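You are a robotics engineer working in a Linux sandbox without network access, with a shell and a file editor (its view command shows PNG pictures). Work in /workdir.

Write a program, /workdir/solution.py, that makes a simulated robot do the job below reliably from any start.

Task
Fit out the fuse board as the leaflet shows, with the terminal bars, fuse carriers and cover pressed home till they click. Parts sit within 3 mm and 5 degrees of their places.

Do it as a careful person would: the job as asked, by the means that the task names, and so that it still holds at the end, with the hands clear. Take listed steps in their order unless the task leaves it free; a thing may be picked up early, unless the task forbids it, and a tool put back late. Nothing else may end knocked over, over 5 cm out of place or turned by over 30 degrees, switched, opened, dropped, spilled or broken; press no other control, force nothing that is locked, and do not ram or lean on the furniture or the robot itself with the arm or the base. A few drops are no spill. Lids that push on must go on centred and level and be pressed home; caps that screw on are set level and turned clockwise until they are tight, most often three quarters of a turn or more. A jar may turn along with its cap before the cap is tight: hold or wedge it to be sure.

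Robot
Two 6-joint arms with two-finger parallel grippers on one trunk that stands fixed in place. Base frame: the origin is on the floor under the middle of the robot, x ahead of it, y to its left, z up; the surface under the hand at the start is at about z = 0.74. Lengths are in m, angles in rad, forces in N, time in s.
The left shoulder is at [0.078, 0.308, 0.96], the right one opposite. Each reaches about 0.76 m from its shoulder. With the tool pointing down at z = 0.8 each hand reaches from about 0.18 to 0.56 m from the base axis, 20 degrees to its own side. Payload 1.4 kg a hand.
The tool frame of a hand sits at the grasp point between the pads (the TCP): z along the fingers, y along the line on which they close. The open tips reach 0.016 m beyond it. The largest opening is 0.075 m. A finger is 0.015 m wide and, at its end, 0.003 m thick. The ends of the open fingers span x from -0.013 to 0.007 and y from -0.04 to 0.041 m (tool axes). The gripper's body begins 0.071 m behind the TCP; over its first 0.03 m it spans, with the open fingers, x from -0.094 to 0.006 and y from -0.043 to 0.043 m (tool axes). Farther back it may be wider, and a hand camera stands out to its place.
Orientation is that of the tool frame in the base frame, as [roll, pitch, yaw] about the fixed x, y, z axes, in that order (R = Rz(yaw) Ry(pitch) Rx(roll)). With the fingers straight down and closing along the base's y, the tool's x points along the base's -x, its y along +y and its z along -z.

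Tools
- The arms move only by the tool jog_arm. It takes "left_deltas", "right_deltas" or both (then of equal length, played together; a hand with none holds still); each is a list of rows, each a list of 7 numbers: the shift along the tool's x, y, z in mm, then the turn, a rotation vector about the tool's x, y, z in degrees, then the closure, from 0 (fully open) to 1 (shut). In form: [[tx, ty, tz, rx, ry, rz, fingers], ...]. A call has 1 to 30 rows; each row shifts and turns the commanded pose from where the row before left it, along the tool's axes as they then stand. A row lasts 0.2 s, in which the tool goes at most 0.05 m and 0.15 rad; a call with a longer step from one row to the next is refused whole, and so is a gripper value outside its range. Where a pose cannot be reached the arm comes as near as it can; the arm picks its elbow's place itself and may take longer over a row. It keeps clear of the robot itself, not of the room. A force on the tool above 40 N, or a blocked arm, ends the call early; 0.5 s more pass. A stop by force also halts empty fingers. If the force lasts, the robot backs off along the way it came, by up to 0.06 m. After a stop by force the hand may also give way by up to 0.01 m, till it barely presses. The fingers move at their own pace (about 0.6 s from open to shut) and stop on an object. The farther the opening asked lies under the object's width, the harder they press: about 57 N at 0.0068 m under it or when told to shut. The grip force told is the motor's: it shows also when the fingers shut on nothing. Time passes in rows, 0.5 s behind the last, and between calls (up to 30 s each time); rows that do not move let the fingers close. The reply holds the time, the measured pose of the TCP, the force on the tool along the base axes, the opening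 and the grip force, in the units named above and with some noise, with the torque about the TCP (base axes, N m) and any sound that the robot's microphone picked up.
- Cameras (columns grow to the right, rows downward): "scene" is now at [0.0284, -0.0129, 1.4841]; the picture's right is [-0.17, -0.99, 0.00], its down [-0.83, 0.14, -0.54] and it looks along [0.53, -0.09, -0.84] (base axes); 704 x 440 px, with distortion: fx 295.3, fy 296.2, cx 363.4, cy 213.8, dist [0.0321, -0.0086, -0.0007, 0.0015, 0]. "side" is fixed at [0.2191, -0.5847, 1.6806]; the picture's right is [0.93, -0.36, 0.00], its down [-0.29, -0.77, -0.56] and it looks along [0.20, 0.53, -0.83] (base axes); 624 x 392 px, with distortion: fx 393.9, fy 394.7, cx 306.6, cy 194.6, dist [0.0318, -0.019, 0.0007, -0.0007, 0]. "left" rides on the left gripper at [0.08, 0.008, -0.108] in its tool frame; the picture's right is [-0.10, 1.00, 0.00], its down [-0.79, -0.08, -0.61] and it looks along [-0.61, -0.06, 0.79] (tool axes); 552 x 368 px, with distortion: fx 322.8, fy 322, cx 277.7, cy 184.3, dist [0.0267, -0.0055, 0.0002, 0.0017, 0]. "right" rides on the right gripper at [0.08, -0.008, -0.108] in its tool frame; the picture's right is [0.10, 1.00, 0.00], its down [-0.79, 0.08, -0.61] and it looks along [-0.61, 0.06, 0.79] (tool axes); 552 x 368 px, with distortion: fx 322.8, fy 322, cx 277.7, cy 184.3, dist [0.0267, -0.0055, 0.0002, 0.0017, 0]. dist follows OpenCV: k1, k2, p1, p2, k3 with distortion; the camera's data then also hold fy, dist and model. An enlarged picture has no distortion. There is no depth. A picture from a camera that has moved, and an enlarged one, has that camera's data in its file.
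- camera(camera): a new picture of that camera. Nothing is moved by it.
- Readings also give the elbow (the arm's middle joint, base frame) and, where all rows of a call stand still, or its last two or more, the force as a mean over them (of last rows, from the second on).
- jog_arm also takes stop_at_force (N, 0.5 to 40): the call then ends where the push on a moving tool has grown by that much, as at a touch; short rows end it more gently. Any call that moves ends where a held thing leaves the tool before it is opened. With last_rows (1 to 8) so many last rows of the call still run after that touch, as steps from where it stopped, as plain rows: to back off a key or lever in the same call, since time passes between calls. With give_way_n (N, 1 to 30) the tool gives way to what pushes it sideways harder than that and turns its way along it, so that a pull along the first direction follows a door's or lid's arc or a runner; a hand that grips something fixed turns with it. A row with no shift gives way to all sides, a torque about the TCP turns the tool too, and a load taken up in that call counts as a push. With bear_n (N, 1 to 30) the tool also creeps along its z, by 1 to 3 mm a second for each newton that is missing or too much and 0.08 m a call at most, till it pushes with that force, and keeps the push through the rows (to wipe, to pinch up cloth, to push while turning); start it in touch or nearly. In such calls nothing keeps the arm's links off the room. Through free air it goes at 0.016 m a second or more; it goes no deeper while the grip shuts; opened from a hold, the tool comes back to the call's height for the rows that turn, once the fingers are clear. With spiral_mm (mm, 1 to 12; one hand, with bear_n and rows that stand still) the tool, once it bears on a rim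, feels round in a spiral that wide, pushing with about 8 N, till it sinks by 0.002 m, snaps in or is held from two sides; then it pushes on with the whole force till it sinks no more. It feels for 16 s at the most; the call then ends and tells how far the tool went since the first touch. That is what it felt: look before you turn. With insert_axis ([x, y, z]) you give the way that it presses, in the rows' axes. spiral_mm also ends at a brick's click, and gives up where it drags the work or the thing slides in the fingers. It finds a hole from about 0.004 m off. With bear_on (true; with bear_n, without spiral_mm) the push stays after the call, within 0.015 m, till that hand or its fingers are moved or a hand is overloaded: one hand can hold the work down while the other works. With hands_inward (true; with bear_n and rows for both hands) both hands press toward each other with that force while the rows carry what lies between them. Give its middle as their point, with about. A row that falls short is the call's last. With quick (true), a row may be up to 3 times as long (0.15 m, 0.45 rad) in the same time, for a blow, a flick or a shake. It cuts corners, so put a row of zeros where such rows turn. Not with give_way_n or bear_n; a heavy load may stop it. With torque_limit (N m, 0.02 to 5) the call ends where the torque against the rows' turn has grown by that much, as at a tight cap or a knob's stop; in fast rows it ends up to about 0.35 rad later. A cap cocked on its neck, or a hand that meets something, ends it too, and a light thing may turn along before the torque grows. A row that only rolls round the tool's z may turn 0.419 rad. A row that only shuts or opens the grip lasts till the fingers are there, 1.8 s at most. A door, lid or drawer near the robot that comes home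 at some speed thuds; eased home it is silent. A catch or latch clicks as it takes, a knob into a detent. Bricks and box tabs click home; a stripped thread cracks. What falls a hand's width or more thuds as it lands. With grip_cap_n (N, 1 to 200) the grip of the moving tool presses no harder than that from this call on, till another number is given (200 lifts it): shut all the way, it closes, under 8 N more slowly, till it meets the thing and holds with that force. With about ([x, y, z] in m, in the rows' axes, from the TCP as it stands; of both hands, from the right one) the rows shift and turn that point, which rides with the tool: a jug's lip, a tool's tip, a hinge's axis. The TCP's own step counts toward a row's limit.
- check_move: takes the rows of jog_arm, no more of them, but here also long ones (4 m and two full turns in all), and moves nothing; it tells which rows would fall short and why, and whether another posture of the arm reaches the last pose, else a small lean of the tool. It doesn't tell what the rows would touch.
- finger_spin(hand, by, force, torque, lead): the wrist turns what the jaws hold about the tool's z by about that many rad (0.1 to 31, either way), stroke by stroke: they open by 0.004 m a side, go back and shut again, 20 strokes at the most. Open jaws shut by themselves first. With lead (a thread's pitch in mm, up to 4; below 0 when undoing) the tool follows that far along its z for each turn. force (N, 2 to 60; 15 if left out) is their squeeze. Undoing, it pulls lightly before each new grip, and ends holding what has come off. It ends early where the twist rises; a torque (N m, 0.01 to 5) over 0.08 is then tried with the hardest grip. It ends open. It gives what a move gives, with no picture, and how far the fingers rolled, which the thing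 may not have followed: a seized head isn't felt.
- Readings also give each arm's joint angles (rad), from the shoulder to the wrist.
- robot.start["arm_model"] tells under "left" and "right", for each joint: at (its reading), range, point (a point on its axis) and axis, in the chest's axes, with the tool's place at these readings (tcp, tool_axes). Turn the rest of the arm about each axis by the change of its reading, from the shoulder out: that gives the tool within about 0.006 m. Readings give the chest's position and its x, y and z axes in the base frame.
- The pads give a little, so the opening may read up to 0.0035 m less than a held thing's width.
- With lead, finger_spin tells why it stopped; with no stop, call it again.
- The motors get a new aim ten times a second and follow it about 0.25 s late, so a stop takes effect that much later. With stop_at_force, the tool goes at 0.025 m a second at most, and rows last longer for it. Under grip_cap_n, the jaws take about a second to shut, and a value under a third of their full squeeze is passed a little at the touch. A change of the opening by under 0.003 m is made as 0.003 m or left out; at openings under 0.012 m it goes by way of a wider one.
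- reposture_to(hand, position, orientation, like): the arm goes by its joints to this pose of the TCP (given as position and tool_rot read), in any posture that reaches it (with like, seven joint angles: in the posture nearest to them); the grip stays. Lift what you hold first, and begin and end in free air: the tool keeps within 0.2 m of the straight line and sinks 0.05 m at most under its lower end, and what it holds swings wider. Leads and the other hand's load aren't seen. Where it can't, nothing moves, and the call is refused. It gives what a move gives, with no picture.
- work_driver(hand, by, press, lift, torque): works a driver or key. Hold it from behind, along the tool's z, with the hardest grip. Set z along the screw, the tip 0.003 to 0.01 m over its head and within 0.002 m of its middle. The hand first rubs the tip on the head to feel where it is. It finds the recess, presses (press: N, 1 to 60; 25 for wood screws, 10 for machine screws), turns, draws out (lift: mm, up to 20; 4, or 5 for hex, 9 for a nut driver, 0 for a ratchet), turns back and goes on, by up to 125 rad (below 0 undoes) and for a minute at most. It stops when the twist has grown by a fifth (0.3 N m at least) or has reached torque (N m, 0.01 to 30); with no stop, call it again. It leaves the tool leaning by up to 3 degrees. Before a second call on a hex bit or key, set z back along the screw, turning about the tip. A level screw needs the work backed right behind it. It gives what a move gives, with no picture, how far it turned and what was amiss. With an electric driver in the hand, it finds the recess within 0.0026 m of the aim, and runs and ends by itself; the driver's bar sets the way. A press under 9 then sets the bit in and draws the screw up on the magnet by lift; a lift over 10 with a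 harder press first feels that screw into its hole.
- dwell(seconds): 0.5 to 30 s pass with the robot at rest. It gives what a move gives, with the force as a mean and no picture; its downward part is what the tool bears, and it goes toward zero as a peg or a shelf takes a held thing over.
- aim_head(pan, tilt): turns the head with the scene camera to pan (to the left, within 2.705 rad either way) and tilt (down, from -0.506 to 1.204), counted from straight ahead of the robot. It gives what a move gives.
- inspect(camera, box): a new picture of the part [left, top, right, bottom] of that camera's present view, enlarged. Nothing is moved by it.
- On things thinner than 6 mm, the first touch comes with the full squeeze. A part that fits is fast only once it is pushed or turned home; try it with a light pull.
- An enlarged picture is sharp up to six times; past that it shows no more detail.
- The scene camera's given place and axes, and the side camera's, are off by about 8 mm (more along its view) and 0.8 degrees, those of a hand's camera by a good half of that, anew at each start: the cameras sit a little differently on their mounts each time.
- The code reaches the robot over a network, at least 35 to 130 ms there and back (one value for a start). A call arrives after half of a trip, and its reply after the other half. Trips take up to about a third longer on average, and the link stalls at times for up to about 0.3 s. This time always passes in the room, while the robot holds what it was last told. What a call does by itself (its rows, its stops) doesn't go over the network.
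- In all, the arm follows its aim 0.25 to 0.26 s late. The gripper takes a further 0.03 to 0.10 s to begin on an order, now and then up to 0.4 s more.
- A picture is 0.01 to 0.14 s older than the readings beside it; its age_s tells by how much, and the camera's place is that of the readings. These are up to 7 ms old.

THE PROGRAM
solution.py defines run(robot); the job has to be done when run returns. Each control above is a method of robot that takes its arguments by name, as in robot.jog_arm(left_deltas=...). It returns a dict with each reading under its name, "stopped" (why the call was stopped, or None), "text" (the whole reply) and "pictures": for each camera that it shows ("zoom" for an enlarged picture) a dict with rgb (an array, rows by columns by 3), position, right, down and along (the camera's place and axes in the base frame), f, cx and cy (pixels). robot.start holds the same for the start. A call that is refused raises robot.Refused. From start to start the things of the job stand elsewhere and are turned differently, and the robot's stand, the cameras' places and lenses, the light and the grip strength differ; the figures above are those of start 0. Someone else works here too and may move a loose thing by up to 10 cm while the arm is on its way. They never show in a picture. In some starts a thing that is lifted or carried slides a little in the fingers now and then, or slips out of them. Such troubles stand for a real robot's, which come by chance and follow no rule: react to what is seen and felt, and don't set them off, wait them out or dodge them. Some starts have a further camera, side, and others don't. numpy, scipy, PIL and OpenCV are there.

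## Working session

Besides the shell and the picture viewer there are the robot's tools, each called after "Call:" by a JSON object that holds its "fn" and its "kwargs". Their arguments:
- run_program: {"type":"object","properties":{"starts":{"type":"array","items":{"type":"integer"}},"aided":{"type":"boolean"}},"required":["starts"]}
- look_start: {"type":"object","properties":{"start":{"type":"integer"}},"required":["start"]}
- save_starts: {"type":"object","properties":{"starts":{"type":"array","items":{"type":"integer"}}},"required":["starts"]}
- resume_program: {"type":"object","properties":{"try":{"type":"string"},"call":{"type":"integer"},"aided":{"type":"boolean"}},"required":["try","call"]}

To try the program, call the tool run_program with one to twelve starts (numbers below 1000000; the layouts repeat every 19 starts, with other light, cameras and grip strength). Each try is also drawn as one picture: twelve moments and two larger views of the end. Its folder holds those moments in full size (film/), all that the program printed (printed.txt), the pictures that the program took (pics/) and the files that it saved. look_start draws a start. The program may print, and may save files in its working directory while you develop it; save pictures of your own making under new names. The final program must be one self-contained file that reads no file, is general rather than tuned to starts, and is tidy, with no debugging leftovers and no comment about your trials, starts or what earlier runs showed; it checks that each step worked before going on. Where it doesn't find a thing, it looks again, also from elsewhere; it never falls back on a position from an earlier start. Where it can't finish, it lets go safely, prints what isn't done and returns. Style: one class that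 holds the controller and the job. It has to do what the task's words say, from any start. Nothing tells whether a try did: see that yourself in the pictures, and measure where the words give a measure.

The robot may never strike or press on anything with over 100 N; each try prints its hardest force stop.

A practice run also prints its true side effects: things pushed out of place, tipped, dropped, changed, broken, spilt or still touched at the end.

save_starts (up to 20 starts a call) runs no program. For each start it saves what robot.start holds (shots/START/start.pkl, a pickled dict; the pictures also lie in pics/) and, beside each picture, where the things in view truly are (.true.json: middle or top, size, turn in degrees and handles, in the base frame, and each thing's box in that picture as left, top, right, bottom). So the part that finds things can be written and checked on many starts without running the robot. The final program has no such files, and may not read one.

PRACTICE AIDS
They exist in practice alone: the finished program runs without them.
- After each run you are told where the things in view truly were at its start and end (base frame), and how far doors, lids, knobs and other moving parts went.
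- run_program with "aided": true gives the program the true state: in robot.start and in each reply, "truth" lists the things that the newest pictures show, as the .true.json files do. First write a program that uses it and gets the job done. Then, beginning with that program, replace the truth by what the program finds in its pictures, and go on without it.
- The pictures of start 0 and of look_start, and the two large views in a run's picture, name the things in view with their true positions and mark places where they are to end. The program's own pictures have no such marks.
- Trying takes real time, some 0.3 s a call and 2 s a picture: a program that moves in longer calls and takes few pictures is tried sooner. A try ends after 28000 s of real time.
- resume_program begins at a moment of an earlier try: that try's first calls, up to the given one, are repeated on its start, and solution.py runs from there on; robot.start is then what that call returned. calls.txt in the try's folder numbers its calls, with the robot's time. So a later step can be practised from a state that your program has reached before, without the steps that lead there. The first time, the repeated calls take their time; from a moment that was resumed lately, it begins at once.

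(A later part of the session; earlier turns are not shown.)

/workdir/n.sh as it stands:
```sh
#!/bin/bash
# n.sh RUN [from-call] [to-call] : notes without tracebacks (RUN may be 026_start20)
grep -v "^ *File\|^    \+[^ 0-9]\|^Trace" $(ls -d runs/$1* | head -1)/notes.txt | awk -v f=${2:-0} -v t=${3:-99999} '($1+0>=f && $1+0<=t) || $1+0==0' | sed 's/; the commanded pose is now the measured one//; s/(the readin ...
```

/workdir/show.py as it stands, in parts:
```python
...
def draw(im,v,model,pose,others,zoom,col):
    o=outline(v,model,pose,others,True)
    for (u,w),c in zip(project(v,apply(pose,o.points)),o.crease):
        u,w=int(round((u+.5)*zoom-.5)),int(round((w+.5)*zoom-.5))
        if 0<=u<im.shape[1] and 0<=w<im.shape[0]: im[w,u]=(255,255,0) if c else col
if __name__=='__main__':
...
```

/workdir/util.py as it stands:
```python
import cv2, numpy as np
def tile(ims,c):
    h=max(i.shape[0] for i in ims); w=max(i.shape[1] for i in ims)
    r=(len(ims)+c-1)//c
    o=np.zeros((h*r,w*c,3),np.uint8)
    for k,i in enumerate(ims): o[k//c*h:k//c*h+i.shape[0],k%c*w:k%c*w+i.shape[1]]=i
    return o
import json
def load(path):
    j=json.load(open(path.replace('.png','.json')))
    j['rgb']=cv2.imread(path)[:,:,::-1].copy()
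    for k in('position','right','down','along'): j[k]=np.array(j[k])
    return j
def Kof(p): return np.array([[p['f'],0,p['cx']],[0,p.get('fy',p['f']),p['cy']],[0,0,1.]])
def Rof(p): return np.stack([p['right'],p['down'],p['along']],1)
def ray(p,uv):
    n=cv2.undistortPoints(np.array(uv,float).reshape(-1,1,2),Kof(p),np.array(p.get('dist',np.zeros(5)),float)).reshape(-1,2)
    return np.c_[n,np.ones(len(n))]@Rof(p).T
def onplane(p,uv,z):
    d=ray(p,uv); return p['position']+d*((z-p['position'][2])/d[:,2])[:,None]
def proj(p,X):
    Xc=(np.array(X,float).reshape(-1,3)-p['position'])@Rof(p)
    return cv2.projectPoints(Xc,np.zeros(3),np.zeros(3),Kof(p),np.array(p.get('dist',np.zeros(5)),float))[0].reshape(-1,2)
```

```bash
cd /workdir && ./n.sh 029_start64 37 135 | grep -v settle; ./n.sh 029_start66 56 113 | grep -v "settle\|board"
```

```text
  37    79 checkpoint
  37    79 == relay [687.5 -204.5] right -10 -20 0 26.00 113.28 [405.0 -120.0] 0.00
  41   101 loose 0.63 0.64 [2.1 -4.4 1.1 -0.2 -0.2 -1.6]
  44   105 loose 0.59 0.45 [1.5 -0.0 0.5 -0.0 0.0 0.6]
  44   105 MISHAP the brass bar is not where it was
  51   116 survey 19 of 19
  52   137 checkpoint
  52   137 == relay [687.6 -204.5] right -10 -20 0 26.00 103.30 [405.0 -120.0] 0.00
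  56   156 loose 0.62 0.60 [2.5 -4.6 1.3 -0.2 -0.3 -1.5]
  59   160 loose 0.57 0.49 [1.6 -0.2 0.3 -0.0 0.0 0.7]
  64   170 gripped [-0.0 0.4 0.7] 8.90
  66   172 held 0.66 0.96 [0.2 -0.3 -0.2 -1.3 1.5 -0.0]
  72   186 bear 2 (0, 0) [-0.6 1.3 5.9] [1.7 0.9 7.8] [0.6 -0.2 0.2] False
  73   187 eased [1.6 0.8 8.2]
  75   191 == terminal bar 1 left 20 0 0 24.00 36.34
  82   213 loose 0.75 1.00 [0.5 -0.3 1.8 -0.3 -0.1 -0.0]
  84   215 loose 0.75 1.00 [0.4 1.5 0.6 -0.1 -0.0 0.1]
  86   220 gripped [-0.9 0.0 -1.0] 9.10
  88   222 held 0.73 1.00 [-0.2 -1.3 -0.2 0.2 0.1 -0.2]
  93   230 held 0.51 0.77 [0.2 -0.1 0.1 -0.0 0.0 0.1]
  93   230 held 0.60 0.61 [0.2 -3.7 -1.0 -0.9 0.1 0.1]
  93   230 board 0.77 0.65 [-2.5 -1.7 -0.2 0.5 -0.1 -0.2] [0.1 0.1 0.3 0.1 0.1 0.1]
  96   235 held 0.77 0.96 [0.1 0.3 -0.1 0.2 0.1 -0.1]
  96   235 board 0.84 0.62 [-0.1 -0.0 0.0 0.2 -0.0 -0.1] [0.1 0.1 0.3 0.1 0.1 0.1]
  96   235 off [-2.7 1.0 13.2 0.2 -0.1 -0.0]
  98   240 bear 4 (0, 0) [-4.1 3.1 3.9] [0.9 -2.0 6.3] [-0.5 -0.7 -0.1] False
 100   243 held 0.75 0.96 [0.0 -0.2 0.0 -0.0 0.1 -0.1]
 100   243 board 0.82 0.65 [0.0 0.0 -0.6 0.0 -0.0 -0.1] [0.1 0.1 0.3 0.1 0.1 0.1]
 104   249 held 0.75 0.84 [0.1 -0.3 0.8 0.4 0.0 -0.1]
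 104   249 board 0.77 0.63 [0.8 0.3 0.2 0.1 -0.0 -0.1] [0.1 0.1 0.3 0.1 0.1 0.1]
 104   249 off [-2.6 -1.5 12.2 0.4 -0.1 0.3]
 110   261 bear 4 (0, 0) [-3.4 1.1 4.1] [0.5 0.4 6.6] [-0.3 -0.0 -0.4] False
 112   264 held 0.75 1.00 [0.1 0.1 -0.5 -0.3 0.0 -0.1]
 112   264 board 0.76 0.66 [1.0 0.4 -0.1 -0.0 0.0 -0.2] [0.1 0.1 0.3 0.1 0.1 0.1]
 114   266 held 0.77 0.76 [-0.2 0.0 0.8 0.9 -0.1 -0.1]
 114   266 held 0.75 0.73 [-0.2 -0.4 1.2 0.8 -0.3 -0.1]
 114   266 board 0.79 0.63 [0.7 0.1 -0.1 -0.0 0.1 -0.2] [0.1 0.1 0.3 0.1 0.1 0.1]
 114   266 off [-2.0 -1.2 11.9 0.6 -0.4 0.2]
 118   276 bear 4 (0, 0) [-1.1 3.0 5.6] [0.5 0.7 6.6] [-0.4 -0.2 -0.2] False
 120   278 held 0.70 0.96 [-0.2 0.2 -1.1 -0.8 -0.1 0.1]
 120   278 board 0.80 0.66 [0.5 0.3 -0.3 -0.0 0.0 -0.2] [0.1 0.1 0.3 0.1 0.1 0.1]
 123   283 held 0.70 0.85 [0.1 -0.1 0.3 0.1 0.1 -0.1]
 123   283 board 0.73 0.67 [-1.3 -0.6 0.3 0.1 0.0 -0.1] [0.1 0.1 0.3 0.1 0.1 0.1]
 123   283 off [-1.9 1.3 12.9 0.1 0.0 -0.1]
 125   288 bear 4 (0, 0) [-2.0 1.1 4.9] [1.3 -2.4 7.0] [-0.5 -0.4 -0.0] False
 127   291 held 0.73 0.96 [-0.2 0.2 -0.4 0.0 -0.2 0.2]
 127   291 board 0.79 0.63 [-0.7 -0.2 -0.2 -0.0 0.0 0.0] [0.1 0.1 0.3 0.1 0.1 0.1]
 130   296 held 0.72 0.73 [0.2 -0.1 0.2 0.0 0.0 0.1]
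 130   296 held 0.77 0.67 [0.2 -3.4 -0.8 -2.4 0.0 0.1]
 130   296 board 0.78 0.68 [-0.4 -0.2 0.2 0.0 0.0 0.1] [0.1 0.1 0.3 0.1 0.1 0.1]
 130   296 off [-1.6 0.1 12.9 -0.0 -0.2 0.4]
 132   301 bear 4 (0, 0) [-2.1 1.0 5.2] [0.9 -2.0 7.1] [-0.2 -0.4 -0.2] False
 132   301 MISHAP the terminal bar 1 does not go in
  56   133 == terminal bar 1 left 25 0 0 24.00 38.00
  62   152 loose 0.62 0.91 [-0.8 -7.5 1.6 -0.2 -0.1 0.6]
  64   155 loose 0.65 0.98 [0.5 0.3 0.7 -0.0 0.0 0.2]
  66   160 gripped [0.7 0.4 2.4] 9.10
  68   162 held 0.64 1.00 [-0.3 0.0 -0.4 -0.5 -0.1 -0.0]
  73   169 held 0.65 0.57 [-0.3 -0.1 0.4 0.2 -0.1 -0.3]
  73   169 held 0.71 0.57 [-0.2 -0.8 0.9 0.1 -0.3 -0.6]
  76   174 held 0.69 0.38 [-0.0 -0.5 -0.0 -0.5 -0.0 -0.0]
  76   174 held 0.69 0.45 [0.0 0.2 -1.7 -1.8 -0.2 0.2]
  78   177 held 0.70 0.58 [-0.0 -0.5 0.1 -0.5 -0.0 0.0]
  78   177 held 0.71 0.57 [-0.0 -1.2 1.2 0.0 -0.2 -0.1]
  78   177 off [-2.7 -0.6 14.0 -0.3 -0.1 0.2]
  80   183 bear 4 (0, 0) [0.6 1.5 6.1] [1.5 -0.6 6.9] [-0.6 -0.0 0.1] False
  82   186 held 0.71 0.58 [0.2 -0.1 0.2 0.0 0.1 0.1]
  82   186 held 0.72 0.56 [0.1 -1.0 2.0 1.4 0.5 -0.1]
  85   191 held 0.72 0.64 [-0.2 -0.2 0.2 0.0 -0.2 -0.1]
  85   191 held 0.71 0.50 [-0.1 0.6 -1.8 -1.5 -0.6 0.1]
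  85   191 off [-3.6 -0.2 13.9 0.1 -0.1 0.3]
  87   197 bear 4 (0, 0) [1.1 -0.1 7.3] [1.0 -0.9 7.4] [-0.4 -0.2 -0.1] False
  89   200 held 0.69 0.61 [-0.0 -0.1 0.3 0.3 -0.0 -0.0]
  89   200 held 0.73 0.70 [-0.0 -0.7 1.3 0.9 -0.1 -0.1]
  91   203 held 0.67 0.70 [0.0 -0.2 0.2 -0.1 -0.1 0.0]
  91   203 held 0.67 0.65 [0.1 -0.3 0.4 0.2 -0.0 0.0]
  91   203 off [-3.6 -1.9 13.5 -0.1 0.0 0.4]
  95   213 bear 4 (0, 0) [-0.6 1.3 6.1] [2.5 -0.5 8.7] [-0.7 -0.4 -0.1] False
  97   215 held 0.70 0.61 [-0.1 0.1 -0.0 0.3 -0.0 -0.1]
  97   215 held 0.69 0.70 [-0.1 -1.3 2.5 1.7 0.0 -0.4]
  99   218 held 0.62 0.73 [0.1 -0.3 0.0 -0.3 0.0 0.0]
  99   218 held 0.70 0.73 [0.1 -0.3 0.1 -0.3 0.0 0.0]
  99   218 off [-3.1 -0.4 14.4 -0.1 0.0 0.2]
 101   224 bear 4 (0, 0) [8.3 -1.0 5.7] [3.3 -1.1 11.4] [-1.0 -0.7 -0.0] False
 103   227 held 0.71 0.61 [-0.0 0.0 -0.1 0.4 0.0 -0.0]
 103   227 held 0.70 0.61 [-0.0 -0.1 0.2 0.7 0.1 -0.1]
 105   230 held 0.64 0.68 [0.0 -0.2 0.3 0.1 0.1 -0.0]
 105   230 held 0.71 0.74 [0.1 0.8 -2.1 -1.5 0.3 0.1]
 105   230 off [-3.0 -0.9 13.9 0.2 -0.0 0.5]
 107   236 bear 4 (0, 0) [-9.2 3.2 5.5] [2.9 -0.3 11.0] [-0.9 -0.5 -0.1] False
 107   236 MISHAP the terminal bar 1 does not go in
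 113   250 bear 2 (0, 0) [-0.2 1.1 4.3] [0.7 -1.2 7.6] [-0.5 -0.2 -0.2] False
```

```bash
cd /workdir && python3 - <<'E'
import re
s=open('show.py').read()
s=s.replace("im[w,u]=(255,255,0) if c else col","cv2.circle(im,(u,w),int(zoom>1.4),(255,255,0) if c else col,-1)")
open('show.py','w').write(s)
E
python3 show.py 029_start64 59,66,96,123 4 130,0,430,330 1.5 && cp tmp/a.png tmp/a1.png; python3 show.py 029_start66 64,68,78,105 4 130,0,430,330 1.5 && python3 -c "
import cv2,numpy as np
cv2.imwrite('tmp/a.png',np.vstack([cv2.imread('tmp/a1.png'),cv2.imread('tmp/a.png')]))"
```

```text
(no output)
```

View /workdir/tmp/a.png

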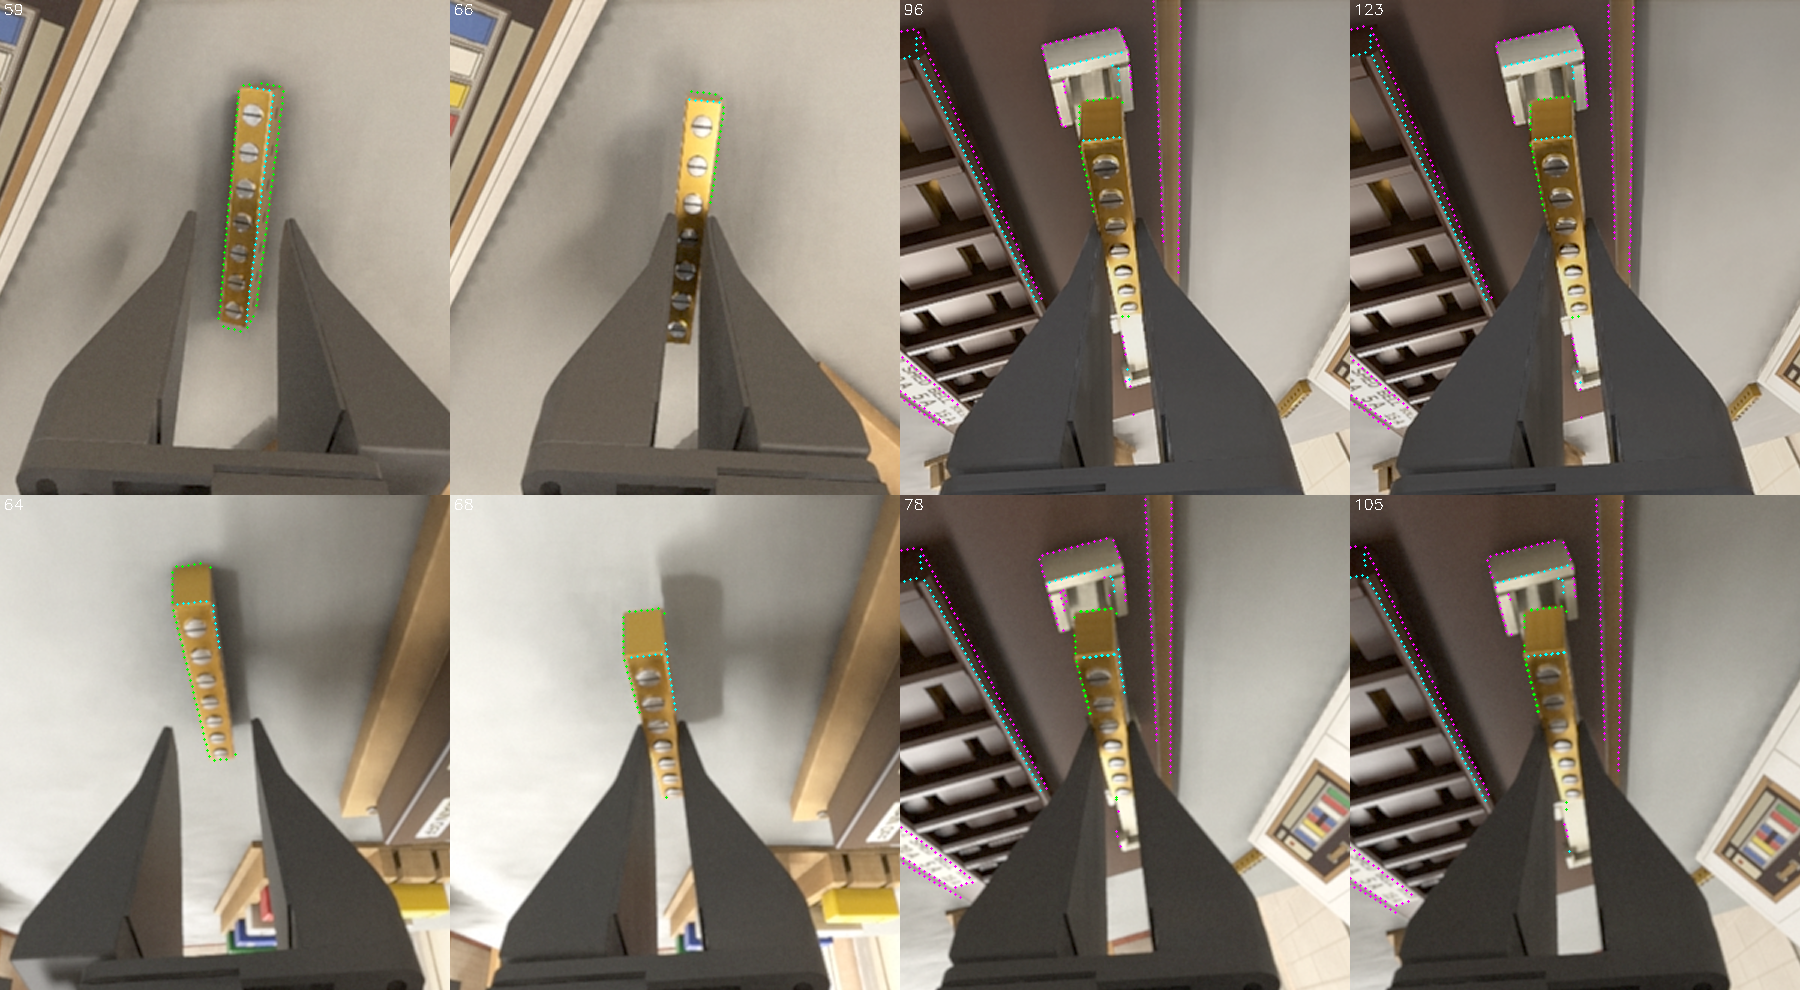

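```bash
cd /workdir && for s in 58 61 64 66 69; do echo "--- $s"; ./n.sh 029_start$s | awk '/== green carrier/{p=1} p' | grep "==\|bear\|MISHAP\|TEXT" | sed 's/\[[^]]*\] \[\([^]]*\)\] \[[^]]*\]/[\1]/; s/ (0, 0)//; s/False//' | cut -c1-110| awk '{ $2=""; print }' | head -75; done
```

```text
--- 58
375  == green carrier of way 1 right 52 0 0 34.00 45.39
399  bear 4 [1.6 1.7 6.7]
400  bear 11 [0.9 0.6 -0.4]
406  == red carrier of way 2 right 48 0 0 34.00 36.54
427  bear 4 [2.7 0.1 6.4]
428  bear 11 [0.9 0.5 -1.3]
432  == white carrier of way 3 right 40 0 0 34.00 31.65
454  bear 4 [4.7 4.5 15.1]
464  bear 4 [4.4 5.0 14.9]
472  bear 4 [4.5 5.5 15.0]
478  bear 4 [4.3 4.6 15.3]
485  bear 4 [5.0 4.7 15.3]
485  MISHAP the white carrier of way 3 does not go in
492  bear 2 [15.2 -0.9 18.6]
501  == white carrier of way 3 right 40 0 0 34.00 31.23
518  bear 4 [-1.6 1.2 13.9]
531  bear 4 [4.7 5.0 15.7]
540  bear 4 [4.9 3.8 15.4]
546  bear 4 [5.0 3.3 15.6]
552  bear 4 [5.4 4.3 15.6]
552  MISHAP the white carrier of way 3 does not go in
560  bear 2 [0.4 0.0 1.9]
569  == white carrier of way 3 right 40 0 0 34.00 31.88
589  bear 4 [-0.5 0.4 14.5]
596  bear 4 [5.8 3.8 15.5]
603  bear 4 [5.0 3.7 14.7]
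609  bear 4 [5.7 5.3 15.2]
618  bear 4 [5.1 4.1 15.5]
618  MISHAP the white carrier of way 3 does not go in
628  bear 2 [17.2 -0.9 18.1]
637  MISHAP the white carrier cannot be got at
642  == white carrier of way 3 right 40 0 0 34.00 31.71
645  MISHAP the white carrier is not where it was
652  == white carrier of way 3 right 40 0 0 34.00 31.71
655  MISHAP the white carrier is not where it was
--- 61
336  == green carrier of way 1 right 52 0 0 34.00 39.69
357  bear 4 [0.0 -0.1 6.5]
358  bear 11 [-1.5 0.2 -0.1]
363  == red carrier of way 2 right 48 0 0 34.00 36.54
382  bear 4 [-0.4 0.2 14.0]
392  bear 4 [-0.4 1.0 14.3]
399  bear 4 [5.6 5.2 15.7]
407  bear 4 [5.8 4.2 15.3]
416  bear 4 [0.5 0.9 15.1]
416  MISHAP the red carrier of way 2 does not go in
422  bear 2 [2.5 -0.3 5.2]
431  == red carrier of way 2 right 48 0 0 34.00 36.54
449  bear 4 [-0.0 -0.7 4.8]
450  bear 11 [-2.2 -0.5 -0.0]
454  == white carrier of way 3 right 40 0 0 34.00 28.03
473  bear 4 [-1.1 0.2 3.5]
474  bear 11 [-1.9 -0.1 0.7]
480  == blue carrier of way 4 right 35 0 0 34.00 24.28
498  bear 4 [2.8 -0.0 4.3]
499  bear 11 [1.2 0.4 -1.2]
505  == push green carrier of way 1 left [0.0 -20.0 0.0] 20.49
516  bear 4 [0.1 -1.3 2.6]
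517  bear 11 [1.1 -2.8 1.0]
518  bear 17 [0.4 -9.5 -2.8]
520  MISHAP the green carrier of way 1 does not click
527  == push green carrier of way 1 left [0.0 -20.0 0.0] 20.49
534  bear 4 [-0.0 0.4 1.7]
535  bear 11 [-0.7 0.4 0.7]
536  TEXT heard: snap
536  bear 17 [-1.8 6.5 -3.4] True
539  == push red carrier of way 2 left [0.0 -20.0 0.0] 20.07
544  bear 4 [1.8 -0.3 3.3]
545  bear 11 [2.1 -1.6 1.5]
546  bear 17 [1.0 -3.7 -1.9]
547  bear 23 [0.0 -3.2 -2.9]
548  bear 29 [-3.3 -1.7 -9.7]
549  TEXT stopped in row 1 (left hand): the arm was blocked (hand on something outside)
550  MISHAP the left arm was stopped: stopped in row 1 (left hand): the arm was blocked (hand on somethi
557  == push red carrier of way 2 left [0.0 -20.0 0.0] 20.07
563  bear 4 [-0.4 0.3 1.0]
564  bear 11 [-1.4 0.4 0.1]
565  TEXT heard: snap
565  bear 17 [-2.3 5.7 -3.8] True
569  == push white carrier of way 3 left [0.0 -25.0 0.0] 19.60
574  bear 4 [2.3 -1.1 4.1]
575  bear 11 [3.2 -2.2 1.0]
576  bear 17 [1.9 -6.4 -2.4]
577  bear 23 [-0.6 -6.0 -4.7]
578  bear 29 [-3.4 -4.4 -11.2]
579  TEXT stopped in row 1 (left hand): the arm was blocked (hand on something outside)
580  MISHAP the left arm was stopped: stopped in row 1 (left hand): the arm was blocked (hand on somethi
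587  == push white carrier of way 3 left [0.0 -25.0 0.0] 19.59
593  bear 4 [-0.1 -0.8 3.0]
594  bear 11 [-0.3 1.0 1.4]
595  bear 17 [-1.3 1.3 0.7]
596  bear 23 [-3.5 3.8 -2.3]
597  TEXT stopped in row 5 (left hand): the arm was blocked (hand on something outside)
598  bear 29 [0.5 1.0 2.8]
601  MISHAP the white carrier of way 3 does not click
608  == push white carrier of way 3 left [0.0 -25.0 0.0] 19.59
614  bear 4 [0.2 -1.3 1.7]
615  bear 11 [-0.9 -0.7 0.7]
616  bear 17 [-1.4 -0.2 -0.1]
617  bear 23 [-3.4 0.9 -2.1]
618  TEXT stopped in row 5 (left hand): the arm was blocked (hand on something outside)
619  bear 29 [0.6 -1.9 2.1]
623  MISHAP the white carrier of way 3 does not click
630  == push white carrier of way 3 left [0.0 -25.0 0.0] 19.59
636  bear 4 [0.0 -0.0 2.0]
637  bear 11 [-0.5 0.8 1.0]
638  bear 17 [-2.1 0.4 0.2]
639  bear 23 [-3.1 2.3 -1.5]
640  TEXT heard: snap / stopped in row 5 (left hand): FORCE at 47 N
641  MISHAP the left arm was stopped: stopped in row 5 (left hand): FORCE at 47 N
648  == push white carrier of way 3 left [0.0 -25.0 0.0] 19.58
--- 64
454  == green carrier of way 1 right 52 0 0 34.00 33.50
475  bear 4 [1.6 1.3 7.7]
476  bear 11 [0.7 1.1 -1.9]
480  == red carrier of way 2 right 44 0 0 34.00 33.66
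499  bear 4 [0.1 -0.4 6.4]
500  bear 11 [-1.4 -0.1 -1.9]
505  == white carrier of way 3 right 40 0 0 34.00 28.03
524  bear 4 [5.9 4.4 14.2]
530  bear 4 [4.3 4.2 13.5]
536  bear 4 [3.3 4.3 13.9]
550  bear 4 [5.0 4.1 14.4]
558  bear 4 [4.5 3.8 14.4]
558  MISHAP the white carrier of way 3 does not go in
567  bear 2 [6.5 0.6 6.4]
569  TEXT right hand out of reach, approached as far as the arm can: row 1 (row 1: the arm can't take th
580  == white carrier of way 3 right 40 0 0 34.00 28.03
600  bear 4 [1.7 1.2 3.7]
601  bear 11 [0.3 1.3 -2.9]
607  == blue carrier of way 4 right 35 0 0 34.00 24.28
625  bear 4 [0.2 0.5 6.9]
626  bear 11 [-0.4 -0.4 -1.4]
630  == push green carrier of way 1 left [0.0 -15.0 0.0] 20.45
639  bear 4 [0.2 0.5 1.7]
640  bear 11 [-0.3 -0.1 -0.6]
641  bear 17 [-0.3 -1.8 -3.0]
642  TEXT heard: snap
642  bear 23 [-1.3 -2.1 -7.8] True
646  == push red carrier of way 2 left [0.0 -15.0 0.0] 20.00
651  bear 4 [0.9 1.1 1.9]
652  bear 11 [1.4 0.5 -0.1]
653  TEXT heard: snap
653  bear 17 [0.8 -1.5 -5.8] True
656  == push white carrier of way 3 left [0.0 -30.0 0.0] 19.53
661  bear 4 [1.8 0.2 2.2]
662  bear 11 [1.4 -1.0 -0.6]
663  TEXT heard: snap
663  bear 17 [0.2 -1.9 -6.7] True
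667  == push blue carrier of way 4 left [0.0 -30.0 0.0] 19.03
672  bear 4 [1.2 -0.2 2.5]
673  bear 11 [1.3 -1.0 -0.1]
674  bear 17 [0.6 -0.8 -3.3]
675  TEXT heard: snap
675  bear 23 [-2.2 -0.3 -9.7] True
678  == red carrier of way 5 right 30 0 0 34.00 31.78
698  bear 4 [4.1 0.3 5.5]
699  bear 11 [2.7 0.2 -3.1]
700  bear 17 [1.0 -0.7 -9.5]
704  == yellow carrier of way 6 right 25 0 0 34.00 19.28
725  bear 4 [0.6 -0.1 6.1]
726  bear 11 [-0.9 0.8 -1.7]
727  bear 17 [-2.4 -0.3 -7.5]
731  MISHAP there is no white carrier to be seen
739  MISHAP the white carrier cannot be got at
744  MISHAP the white carrier cannot be got at
749  MISHAP the white carrier cannot be got at
753  MISHAP the white carrier cannot be got at
757  MISHAP the white carrier cannot be got at
--- 66
432  == green carrier of way 1 right 52 0 0 34.00 34.17
453  bear 4 [0.4 0.8 9.2]
454  bear 11 [-0.1 0.2 0.0]
458  == red carrier of way 2 right 48 0 0 34.00 36.54
464  MISHAP the red carrier is not where it was
471  == red carrier of way 2 right 48 0 0 34.00 36.54
489  bear 4 [0.5 0.4 7.5]
490  bear 11 [-0.2 0.4 -0.5]
494  == white carrier of way 3 right 40 0 0 34.00 28.03
515  bear 4 [2.9 0.4 6.3]
516  bear 11 [1.5 -0.0 -1.1]
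521  == blue carrier of way 4 right 35 0 0 34.00 24.28
538  bear 4 [2.1 0.2 3.4]
539  bear 11 [0.4 0.6 -0.8]
540  bear 17 [-0.5 -0.8 -6.7]
545  == push green carrier of way 1 left [0.0 -15.0 0.0] 20.48
554  bear 4 [1.1 -0.1 3.7]
555  bear 11 [1.4 -2.1 1.2]
556  bear 17 [1.6 -5.3 -1.1]
557  bear 23 [0.4 -8.1 -5.6]
558  bear 29 [-1.6 -7.3 -10.4]
560  MISHAP the green carrier of way 1 does not click
567  == push green carrier of way 1 left [0.0 -15.0 0.0] 20.48
573  bear 4 [-0.3 -0.7 1.5]
574  bear 11 [-0.8 -0.3 0.3]
575  bear 17 [-1.6 -1.1 -0.9]
576  TEXT heard: snap
576  bear 23 [-1.9 5.9 -5.1] True
579  == push red carrier of way 2 left [0.0 -20.0 0.0] 20.04
584  bear 4 [0.1 -0.3 2.6]
585  bear 11 [0.5 -1.1 0.8]
586  bear 17 [0.3 -3.0 -1.8]
587  bear 23 [-1.3 -2.7 -5.1]
588  TEXT heard: snap
588  bear 29 [-5.3 0.0 -13.3] True
592  == push white carrier of way 3 left [0.0 -20.0 0.0] 19.57
599  bear 4 [2.2 -1.6 4.1]
600  bear 11 [2.7 -2.9 1.8]
601  bear 17 [2.2 -9.2 -2.7]
605  MISHAP the white carrier of way 3 does not click
613  == push white carrier of way 3 left [0.0 -20.0 0.0] 19.58
620  bear 4 [-0.7 0.3 3.3]
621  bear 11 [-1.2 0.1 1.7]
622  bear 17 [-1.5 1.2 0.2]
623  TEXT heard: snap / stopped in row 5 (left hand): FORCE at 44 N
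624  MISHAP the left arm was stopped: stopped in row 5 (left hand): FORCE at 44 N
632  == push white carrier of way 3 left [0.0 -20.0 0.0] 19.57
640  bear 4 [-1.2 0.9 -1.6]
641  bear 11 [-1.7 1.8 -3.1]
642  bear 17 [-2.1 1.8 -4.5]
643  bear 23 [-4.4 2.1 -7.2]
644  TEXT stopped in row 5 (left hand): the arm was blocked (hand on something outside)
645  bear 29 [-0.6 1.5 -0.4]
649  MISHAP the white carrier of way 3 does not click
657  == push white carrier of way 3 left [0.0 -20.0 0.0] 19.58
664  bear 4 [-1.1 1.2 -2.2]
665  bear 11 [-1.9 1.2 -4.0]
666  bear 17 [-2.4 1.9 -5.1]
667  bear 23 [-4.7 1.8 -7.9]
668  bear 29 [-6.3 4.1 -13.8]
670  MISHAP the white carrier of way 3 does not click
678  == push white carrier of way 3 left [0.0 -20.0 0.0] 19.58
685  bear 4 [-0.6 2.0 -1.8]
686  bear 11 [-1.9 0.9 -3.5]
687  bear 17 [-1.5 2.6 -4.5]
688  bear 23 [-3.3 2.5 -6.4]
689  bear 29 [-6.1 4.2 -12.8]
693  MISHAP the white carrier of way 3 does not click
701  == push white carrier of way 3 left [0.0 -20.0 0.0] 19.58
708  bear 4 [-1.6 1.4 -1.7]
709  bear 11 [-1.7 2.5 -3.2]
710  bear 17 [-2.5 1.7 -4.4]
711  bear 23 [-3.9 4.1 -7.3]
712  bear 29 [-6.3 5.1 -13.4]
714  MISHAP the white carrier of way 3 does not click
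--- 69
608  == green carrier of way 1 right 52 0 0 34.00 61.23
632  bear 4 [1.4 0.1 7.5]
633  bear 11 [-0.2 -0.1 -0.9]
639  == red carrier of way 2 right 48 0 0 34.00 36.54
645  MISHAP the red carrier is not where it was
652  == red carrier of way 2 right 48 0 0 34.00 36.54
657  MISHAP the red carrier is not where it was
664  == red carrier of way 2 right 48 0 0 34.00 36.54
681  bear 4 [0.5 0.3 6.3]
682  bear 11 [-0.6 -0.3 -0.5]
687  == white carrier of way 3 right 40 0 0 34.00 29.16
711  bear 4 [5.1 4.5 17.1]
723  bear 4 [5.3 5.1 16.3]
732  bear 4 [4.8 3.3 16.1]
738  bear 4 [5.7 4.3 16.3]
749  bear 4 [6.0 3.3 16.9]
749  MISHAP the white carrier of way 3 does not go in
755  bear 2 [3.3 0.4 2.9]
764  == white carrier of way 3 right 40 0 0 34.00 29.03
783  bear 4 [-2.0 -0.0 4.9]
784  bear 11 [-3.2 0.4 -0.4]
790  == blue carrier of way 4 right 35 0 0 34.00 24.28
809  bear 4 [1.9 0.5 5.0]
810  bear 11 [1.1 0.3 -0.8]
811  bear 17 [-0.8 -0.3 -6.7]
817  == push green carrier of way 1 left [0.0 -15.0 0.0] 20.49
826  bear 4 [-0.2 -1.7 2.9]
827  bear 11 [0.2 -0.1 1.0]
828  bear 17 [1.3 -1.7 -1.3]
829  bear 23 [-0.1 -4.6 -5.0]
830  bear 29 [-2.5 -3.5 -10.4]
833  MISHAP the green carrier of way 1 does not click
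840  == push green carrier of way 1 left [0.0 -15.0 0.0] 20.52
846  bear 4 [-0.3 -0.4 -0.1]
847  bear 11 [-0.6 0.1 -1.4]
848  bear 17 [-1.1 0.8 -2.2]
849  TEXT heard: snap
849  bear 23 [-3.3 5.3 -6.4] True
853  == push red carrier of way 2 left [0.0 -20.0 0.0] 20.09
858  bear 4 [1.3 -1.0 3.0]
859  bear 11 [2.3 -0.9 1.0]
860  TEXT heard: snap
860  bear 17 [1.5 -3.6 -3.8] True
863  == push white carrier of way 3 left [0.0 -20.0 0.0] 19.63
869  bear 4 [-0.0 -0.5 2.1]
870  bear 11 [0.8 0.2 0.7]
871  TEXT heard: snap
871  bear 17 [0.5 -1.5 -3.9] True
875  == push blue carrier of way 4 left [0.0 -25.0 0.0] 19.14
880  bear 4 [-0.6 0.8 -0.7]
881  TEXT heard: snap
881  bear 11 [-0.1 0.5 -2.9] True
884  == red carrier of way 5 right 30 0 0 34.00 31.78
905  bear 4 [-0.6 -0.5 5.3]
906  bear 11 [-1.9 -0.7 3.2]
910  == yellow carrier of way 6 right 25 0 0 34.00 19.28
931  bear 4 [3.8 2.9 17.6]
940  bear 4 [-2.2 1.5 5.0]
941  bear 11 [-2.4 0.2 1.8]
942  bear 17 [-3.5 0.2 -3.4]
948  == white carrier of way 7 right 25 0 0 34.00 19.28
970  bear 4 [-1.2 -0.2 7.9]
971  bear 11 [-2.3 -0.3 3.1]
972  TEXT heard: snap
972  bear 17 [-2.9 -0.6 -2.8] True
976  == blue carrier of way 8 right 20 0 0 34.00 16.61
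995  bear 4 [0.9 0.3 6.1]
996  bear 11 [0.2 0.4 -0.3]
997  bear 17 [-0.7 -0.8 -5.1]
1001  == push red carrier of way 5 right [0.0 -35.0 0.0] 18.01
1007  bear 4 [4.5 0.8 7.6]
1011  MISHAP the red carrier of way 5 does not click
1019  == push red carrier of way 5 right [0.0 -35.0 0.0] 18.01
1026  bear 4 [2.2 1.1 6.7]
1029  MISHAP the red carrier of way 5 does not click
```

```bash
cd /workdir && ./n.sh 029_start58 432 470 | cut -c1-120; ./n.sh 029_start69 687 790 | grep -v "settle\|board" | cut -c1-120
```

```text
 432   818 checkpoint
 432   818 == white carrier of way 3 right 40 0 0 34.00 31.65
 436   826 loose 0.77 0.98 [-3.0 2.2 -2.4 0.1 0.0 1.1]
 437   828   settle [0.8 1.3 2.2]
 438   828 loose 0.66 0.96 [0.2 -0.1 0.2 -0.0 -0.0 0.1]
 439   832   settle [-0.0 1.3 1.1]
 440   834   settle [0.5 1.0 0.9]
 441   836 gripped [0.5 1.0 0.9] 19.00
 443   838 held 0.68 0.94 [-0.3 -1.1 1.8 -4.7 0.0 -0.2]
 446   847   settle [-0.6 -0.1 0.9]
 447   847 held 0.74 0.52 [0.0 -0.2 -0.6 0.7 -0.0 0.0]
 447   847 held 0.73 0.67 [0.0 -0.4 -2.0 -3.2 0.0 0.0]
 447   847 board 0.88 0.60 [-0.0 0.3 0.2 -0.1 -0.0 -0.2] [0.1 0.1 0.2 0.1 0.1 0.1]
 448   850   settle [-1.2 -1.0 -6.0]
 449   852   settle [-0.2 -0.8 -3.6]
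 450   854   settle [-1.0 -1.1 -2.8]
 451   856   settle [-0.8 0.3 -0.5]
 452   856 held 0.68 0.61 [-0.1 -0.2 0.0 -0.1 -0.1 -0.1]
 452   856 held 0.70 0.46 [-0.1 -4.4 -3.1 -24.8 0.1 -0.1]
 452   856 board 0.85 0.48 [-0.1 -0.6 0.3 -0.0 0.0 -0.2] [0.1 0.1 0.2 0.1 0.1 0.1]
 452   856 off [0.3 -0.8 21.4 -0.4 -0.4 0.3]
 454   863 bear 4 (0, 0) [-1.7 -1.0 5.5] [4.7 4.5 15.1] [-0.5 -1.6 0.8] False
 455   866   settle [-0.5 0.5 -0.1]
 456   866 held 0.68 0.45 [0.0 0.1 0.0 -0.2 -0.0 0.0]
 456   866 held 0.81 0.42 [-0.0 0.0 -0.5 1.4 0.2 -0.1]
 456   866 board 0.85 0.50 [0.2 0.7 -0.5 -0.2 -0.0 -0.2] [0.1 0.1 0.2 0.1 0.1 0.1]
 457   869   settle [-0.8 1.7 1.6]
 458   871   settle [-0.8 -0.1 -0.8]
 459   871 held 0.67 0.64 [0.0 -0.2 -0.0 0.1 -0.0 0.0]
 459   871 held 0.73 0.67 [0.0 -0.9 0.1 -0.0 -0.0 0.0]
 459   871 board 0.83 0.52 [0.5 0.5 -0.3 -0.1 0.1 -0.2] [0.1 0.1 0.2 0.1 0.1 0.1]
 459   871 off [-0.3 -1.7 20.9 -0.3 -0.3 0.2]
 460   874   settle [-0.4 1.6 2.2]
 461   876   settle [-0.4 1.0 0.7]
 462   878   settle [-0.4 0.9 0.8]
 464   884 bear 4 (0, 0) [-2.7 -1.9 6.3] [4.4 5.0 14.9] [-0.8 -1.4 0.6] False
 465   886   settle [-0.9 0.0 -3.4]
 466   886 held 0.68 0.61 [-0.1 -0.0 0.0 -0.0 0.0 -0.1]
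 466   886 held 0.75 0.61 [-0.1 -0.0 0.0 0.0 0.1 -0.1]
 466   886 board 0.86 0.51 [0.6 0.7 -0.5 -0.1 -0.0 -0.2] [0.1 0.1 0.2 0.1 0.1 0.1]
 467   890   settle [-0.4 0.4 0.4]
 468   890 held 0.68 0.61 [-0.0 -0.1 0.0 -0.0 0.0 -0.0]
 468   890 held 0.76 0.61 [-0.0 -0.4 0.1 -0.1 0.1 -0.0]
 468   890 board 0.85 0.51 [0.1 0.6 -0.5 -0.2 -0.0 -0.1] [0.1 0.1 0.2 0.1 0.1 0.1]
 468   890 off [-0.9 -1.0 22.7 -0.2 -0.2 0.3]
 469   893   settle [-0.8 0.8 0.8]
 470   895   settle [-0.3 0.6 0.7]
 687  1425 checkpoint
 687  1425 == white carrier of way 3 right 40 0 0 34.00 29.16
 690  1430 loose 0.74 0.98 [-3.0 0.3 0.6 0.0 0.1 1.2]
 692  1432 loose 0.70 0.76 [0.2 -0.9 -0.5 0.0 0.1 -0.1]
 694  1437 gripped [0.5 0.3 0.8] 19.10
 696  1440 held 0.61 0.75 [-0.2 -3.7 1.0 0.4 -0.2 0.1]
 696  1440 held 0.60 0.81 [-0.1 -4.9 0.3 -3.1 -0.3 0.1]
 700  1449 held 0.74 0.70 [-0.0 -0.6 0.5 -0.9 -0.0 0.0]
 700  1449 held 0.71 0.76 [0.0 -0.0 -1.0 -4.2 -0.2 0.1]
 706  1460 held 0.72 0.55 [0.0 0.0 0.1 -0.1 -0.0 0.0]
 706  1460 held 0.72 0.68 [0.0 -0.1 -1.3 -3.8 -0.1 0.0]
 706  1460 off [0.0 0.1 21.6 -4.1 -0.2 0.1]
 711  1472 bear 4 (0, 0) [2.8 2.1 6.3] [5.1 4.5 17.1] [-0.6 -1.4 0.8] False
 713  1475 held 0.69 0.44 [-0.0 -0.4 -0.2 0.9 -0.0 -0.0]
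 713  1475 held 0.73 0.47 [-0.0 -0.5 -0.2 0.9 -0.1 -0.0]
 718  1484 held 0.60 0.55 [0.0 0.1 0.2 -0.8 -0.0 0.0]
 718  1484 held 0.68 0.55 [0.0 0.1 0.2 -0.8 -0.1 0.1]
 718  1484 off [-1.6 -2.0 20.9 -1.2 -0.2 0.3]
 723  1496 bear 4 (0, 0) [-1.5 -0.4 6.0] [5.3 5.1 16.3] [-1.0 -1.7 0.9] False
 725  1499 held 0.65 0.39 [-0.1 -0.3 -0.1 0.8 0.0 -0.1]
 725  1499 held 0.69 0.39 [-0.1 -0.5 -0.1 0.7 0.2 -0.2]
 730  1507 held 0.67 0.47 [-0.1 -0.6 -0.0 0.6 -0.0 -0.0]
 730  1507 held 0.71 0.46 [-0.0 -0.1 -0.2 0.7 -0.0 -0.1]
 730  1507 off [0.4 -0.0 21.4 0.5 -0.2 0.0]
 732  1514 bear 4 (0, 0) [-4.8 -2.8 6.8] [4.8 3.3 16.1] [-0.5 -1.4 0.6] False
 734  1517 held 0.67 0.44 [-0.0 0.1 -0.1 0.0 0.0 -0.0]
 734  1517 held 0.74 0.51 [-0.0 -0.0 -1.5 -3.9 0.0 -0.1]
 736  1520 held 0.64 0.57 [-0.0 0.1 0.1 -0.5 -0.0 -0.0]
 736  1520 held 0.71 0.46 [-0.0 0.0 -0.0 -0.1 -0.0 -0.0]
 736  1520 off [-0.1 0.5 22.3 -0.5 -0.2 0.1]
 738  1527 bear 4 (0, 0) [1.4 1.1 7.4] [5.7 4.3 16.3] [-0.9 -1.9 0.8] False
 740  1530 held 0.64 0.39 [-0.0 0.1 -0.1 0.6 -0.0 -0.0]
 740  1530 held 0.72 0.39 [-0.0 0.2 -0.2 0.5 -0.0 -0.0]
 743  1535 held 0.68 0.37 [0.0 -0.0 -0.2 0.5 0.0 -0.0]
 743  1535 held 0.66 0.37 [0.0 -0.0 -0.2 0.5 0.1 -0.0]
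 747  1542 held 0.65 0.52 [0.0 -0.3 0.2 -0.5 -0.0 0.0]
 747  1542 held 0.72 0.45 [0.0 -0.7 -1.9 -2.3 0.0 0.0]
 747  1542 off [1.2 0.1 20.9 -0.7 -0.3 0.1]
 749  1549 bear 4 (0, 0) [0.3 -0.6 6.6] [6.0 3.3 16.9] [-0.7 -1.7 0.8] False
 749  1549 MISHAP the white carrier of way 3 does not go in
 755  1568 bear 2 (0, 0) [0.1 0.2 1.5] [3.3 0.4 2.9] [-0.3 -1.1 0.3] False
 756  1569 eased [3.5 -0.3 2.8]
 763  1578 survey 7 of 7
 764  1585 checkpoint
 764  1585 == white carrier of way 3 right 40 0 0 34.00 29.03
 767  1590 loose 0.67 0.74 [-1.7 4.3 -1.5 0.2 0.2 0.8]
 769  1593 loose 0.52 0.70 [-0.7 -0.0 -0.0 0.1 0.1 0.1]
 771  1598 gripped [0.2 0.4 1.9] 19.10
 773  1600 held 0.65 0.73 [-0.0 0.4 1.8 -5.4 -0.1 0.0]
 773  1600 held 0.66 0.73 [-0.0 -0.0 1.9 -5.6 -0.2 0.0]
 777  1611 held 0.61 0.30 [0.0 -0.1 -0.2 0.2 -0.0 0.0]
 777  1611 held 0.66 0.55 [0.0 0.0 1.2 3.9 0.0 0.1]
 781  1617 held 0.67 0.55 [-0.1 0.1 0.2 -0.3 -0.1 -0.0]
 781  1617 held 0.79 0.75 [-0.0 0.1 -1.3 -4.3 -0.3 0.0]
 781  1617 off [-1.2 -2.0 20.0 -4.4 -0.3 0.2]
 783  1624 bear 4 (0, 0) [-3.1 -2.0 6.0] [-2.0 -0.0 4.9] [0.0 -0.1 -0.5] False
 784  1627 bear 11 (0, 0) [-2.2 -1.2 12.3] [-3.2 0.4 -0.4] [-0.1 0.6 -0.7] False
 785  1628 eased [-1.1 -0.2 2.6]
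 790  1637 checkpoint
 790  1637 == blue carrier of way 4 right 35 0 0 34.00 24.28
```

```bash
cd /workdir && python3 show.py 029_start58 438,443,452,468 4 170,70,390,290 2 && cp tmp/a.png tmp/a1.png; python3 show.py 029_start69 692,696,706,736 4 170,70,390,290 2 && python3 -c "
import cv2,numpy as np
cv2.imwrite('tmp/a.png',np.vstack([cv2.imread('tmp/a1.png'),cv2.imread('tmp/a.png')]))"; python3 -c "
from main import *
import pickle
s=pickle.load(open('shots/0/start.pkl','rb'))
print(np.degrees(s['arm_model']['right']['range']))"
```

```text
[[-148.0001551   173.00002258]
 [ -88.0000148   118.00008495]
 [   0.            0.        ]
 [   2.00019566  175.00021824]
 [ -88.0000148    88.0000148 ]
 [   2.00019566  178.00022526]
 [-118.00008495  118.00008495]]
```

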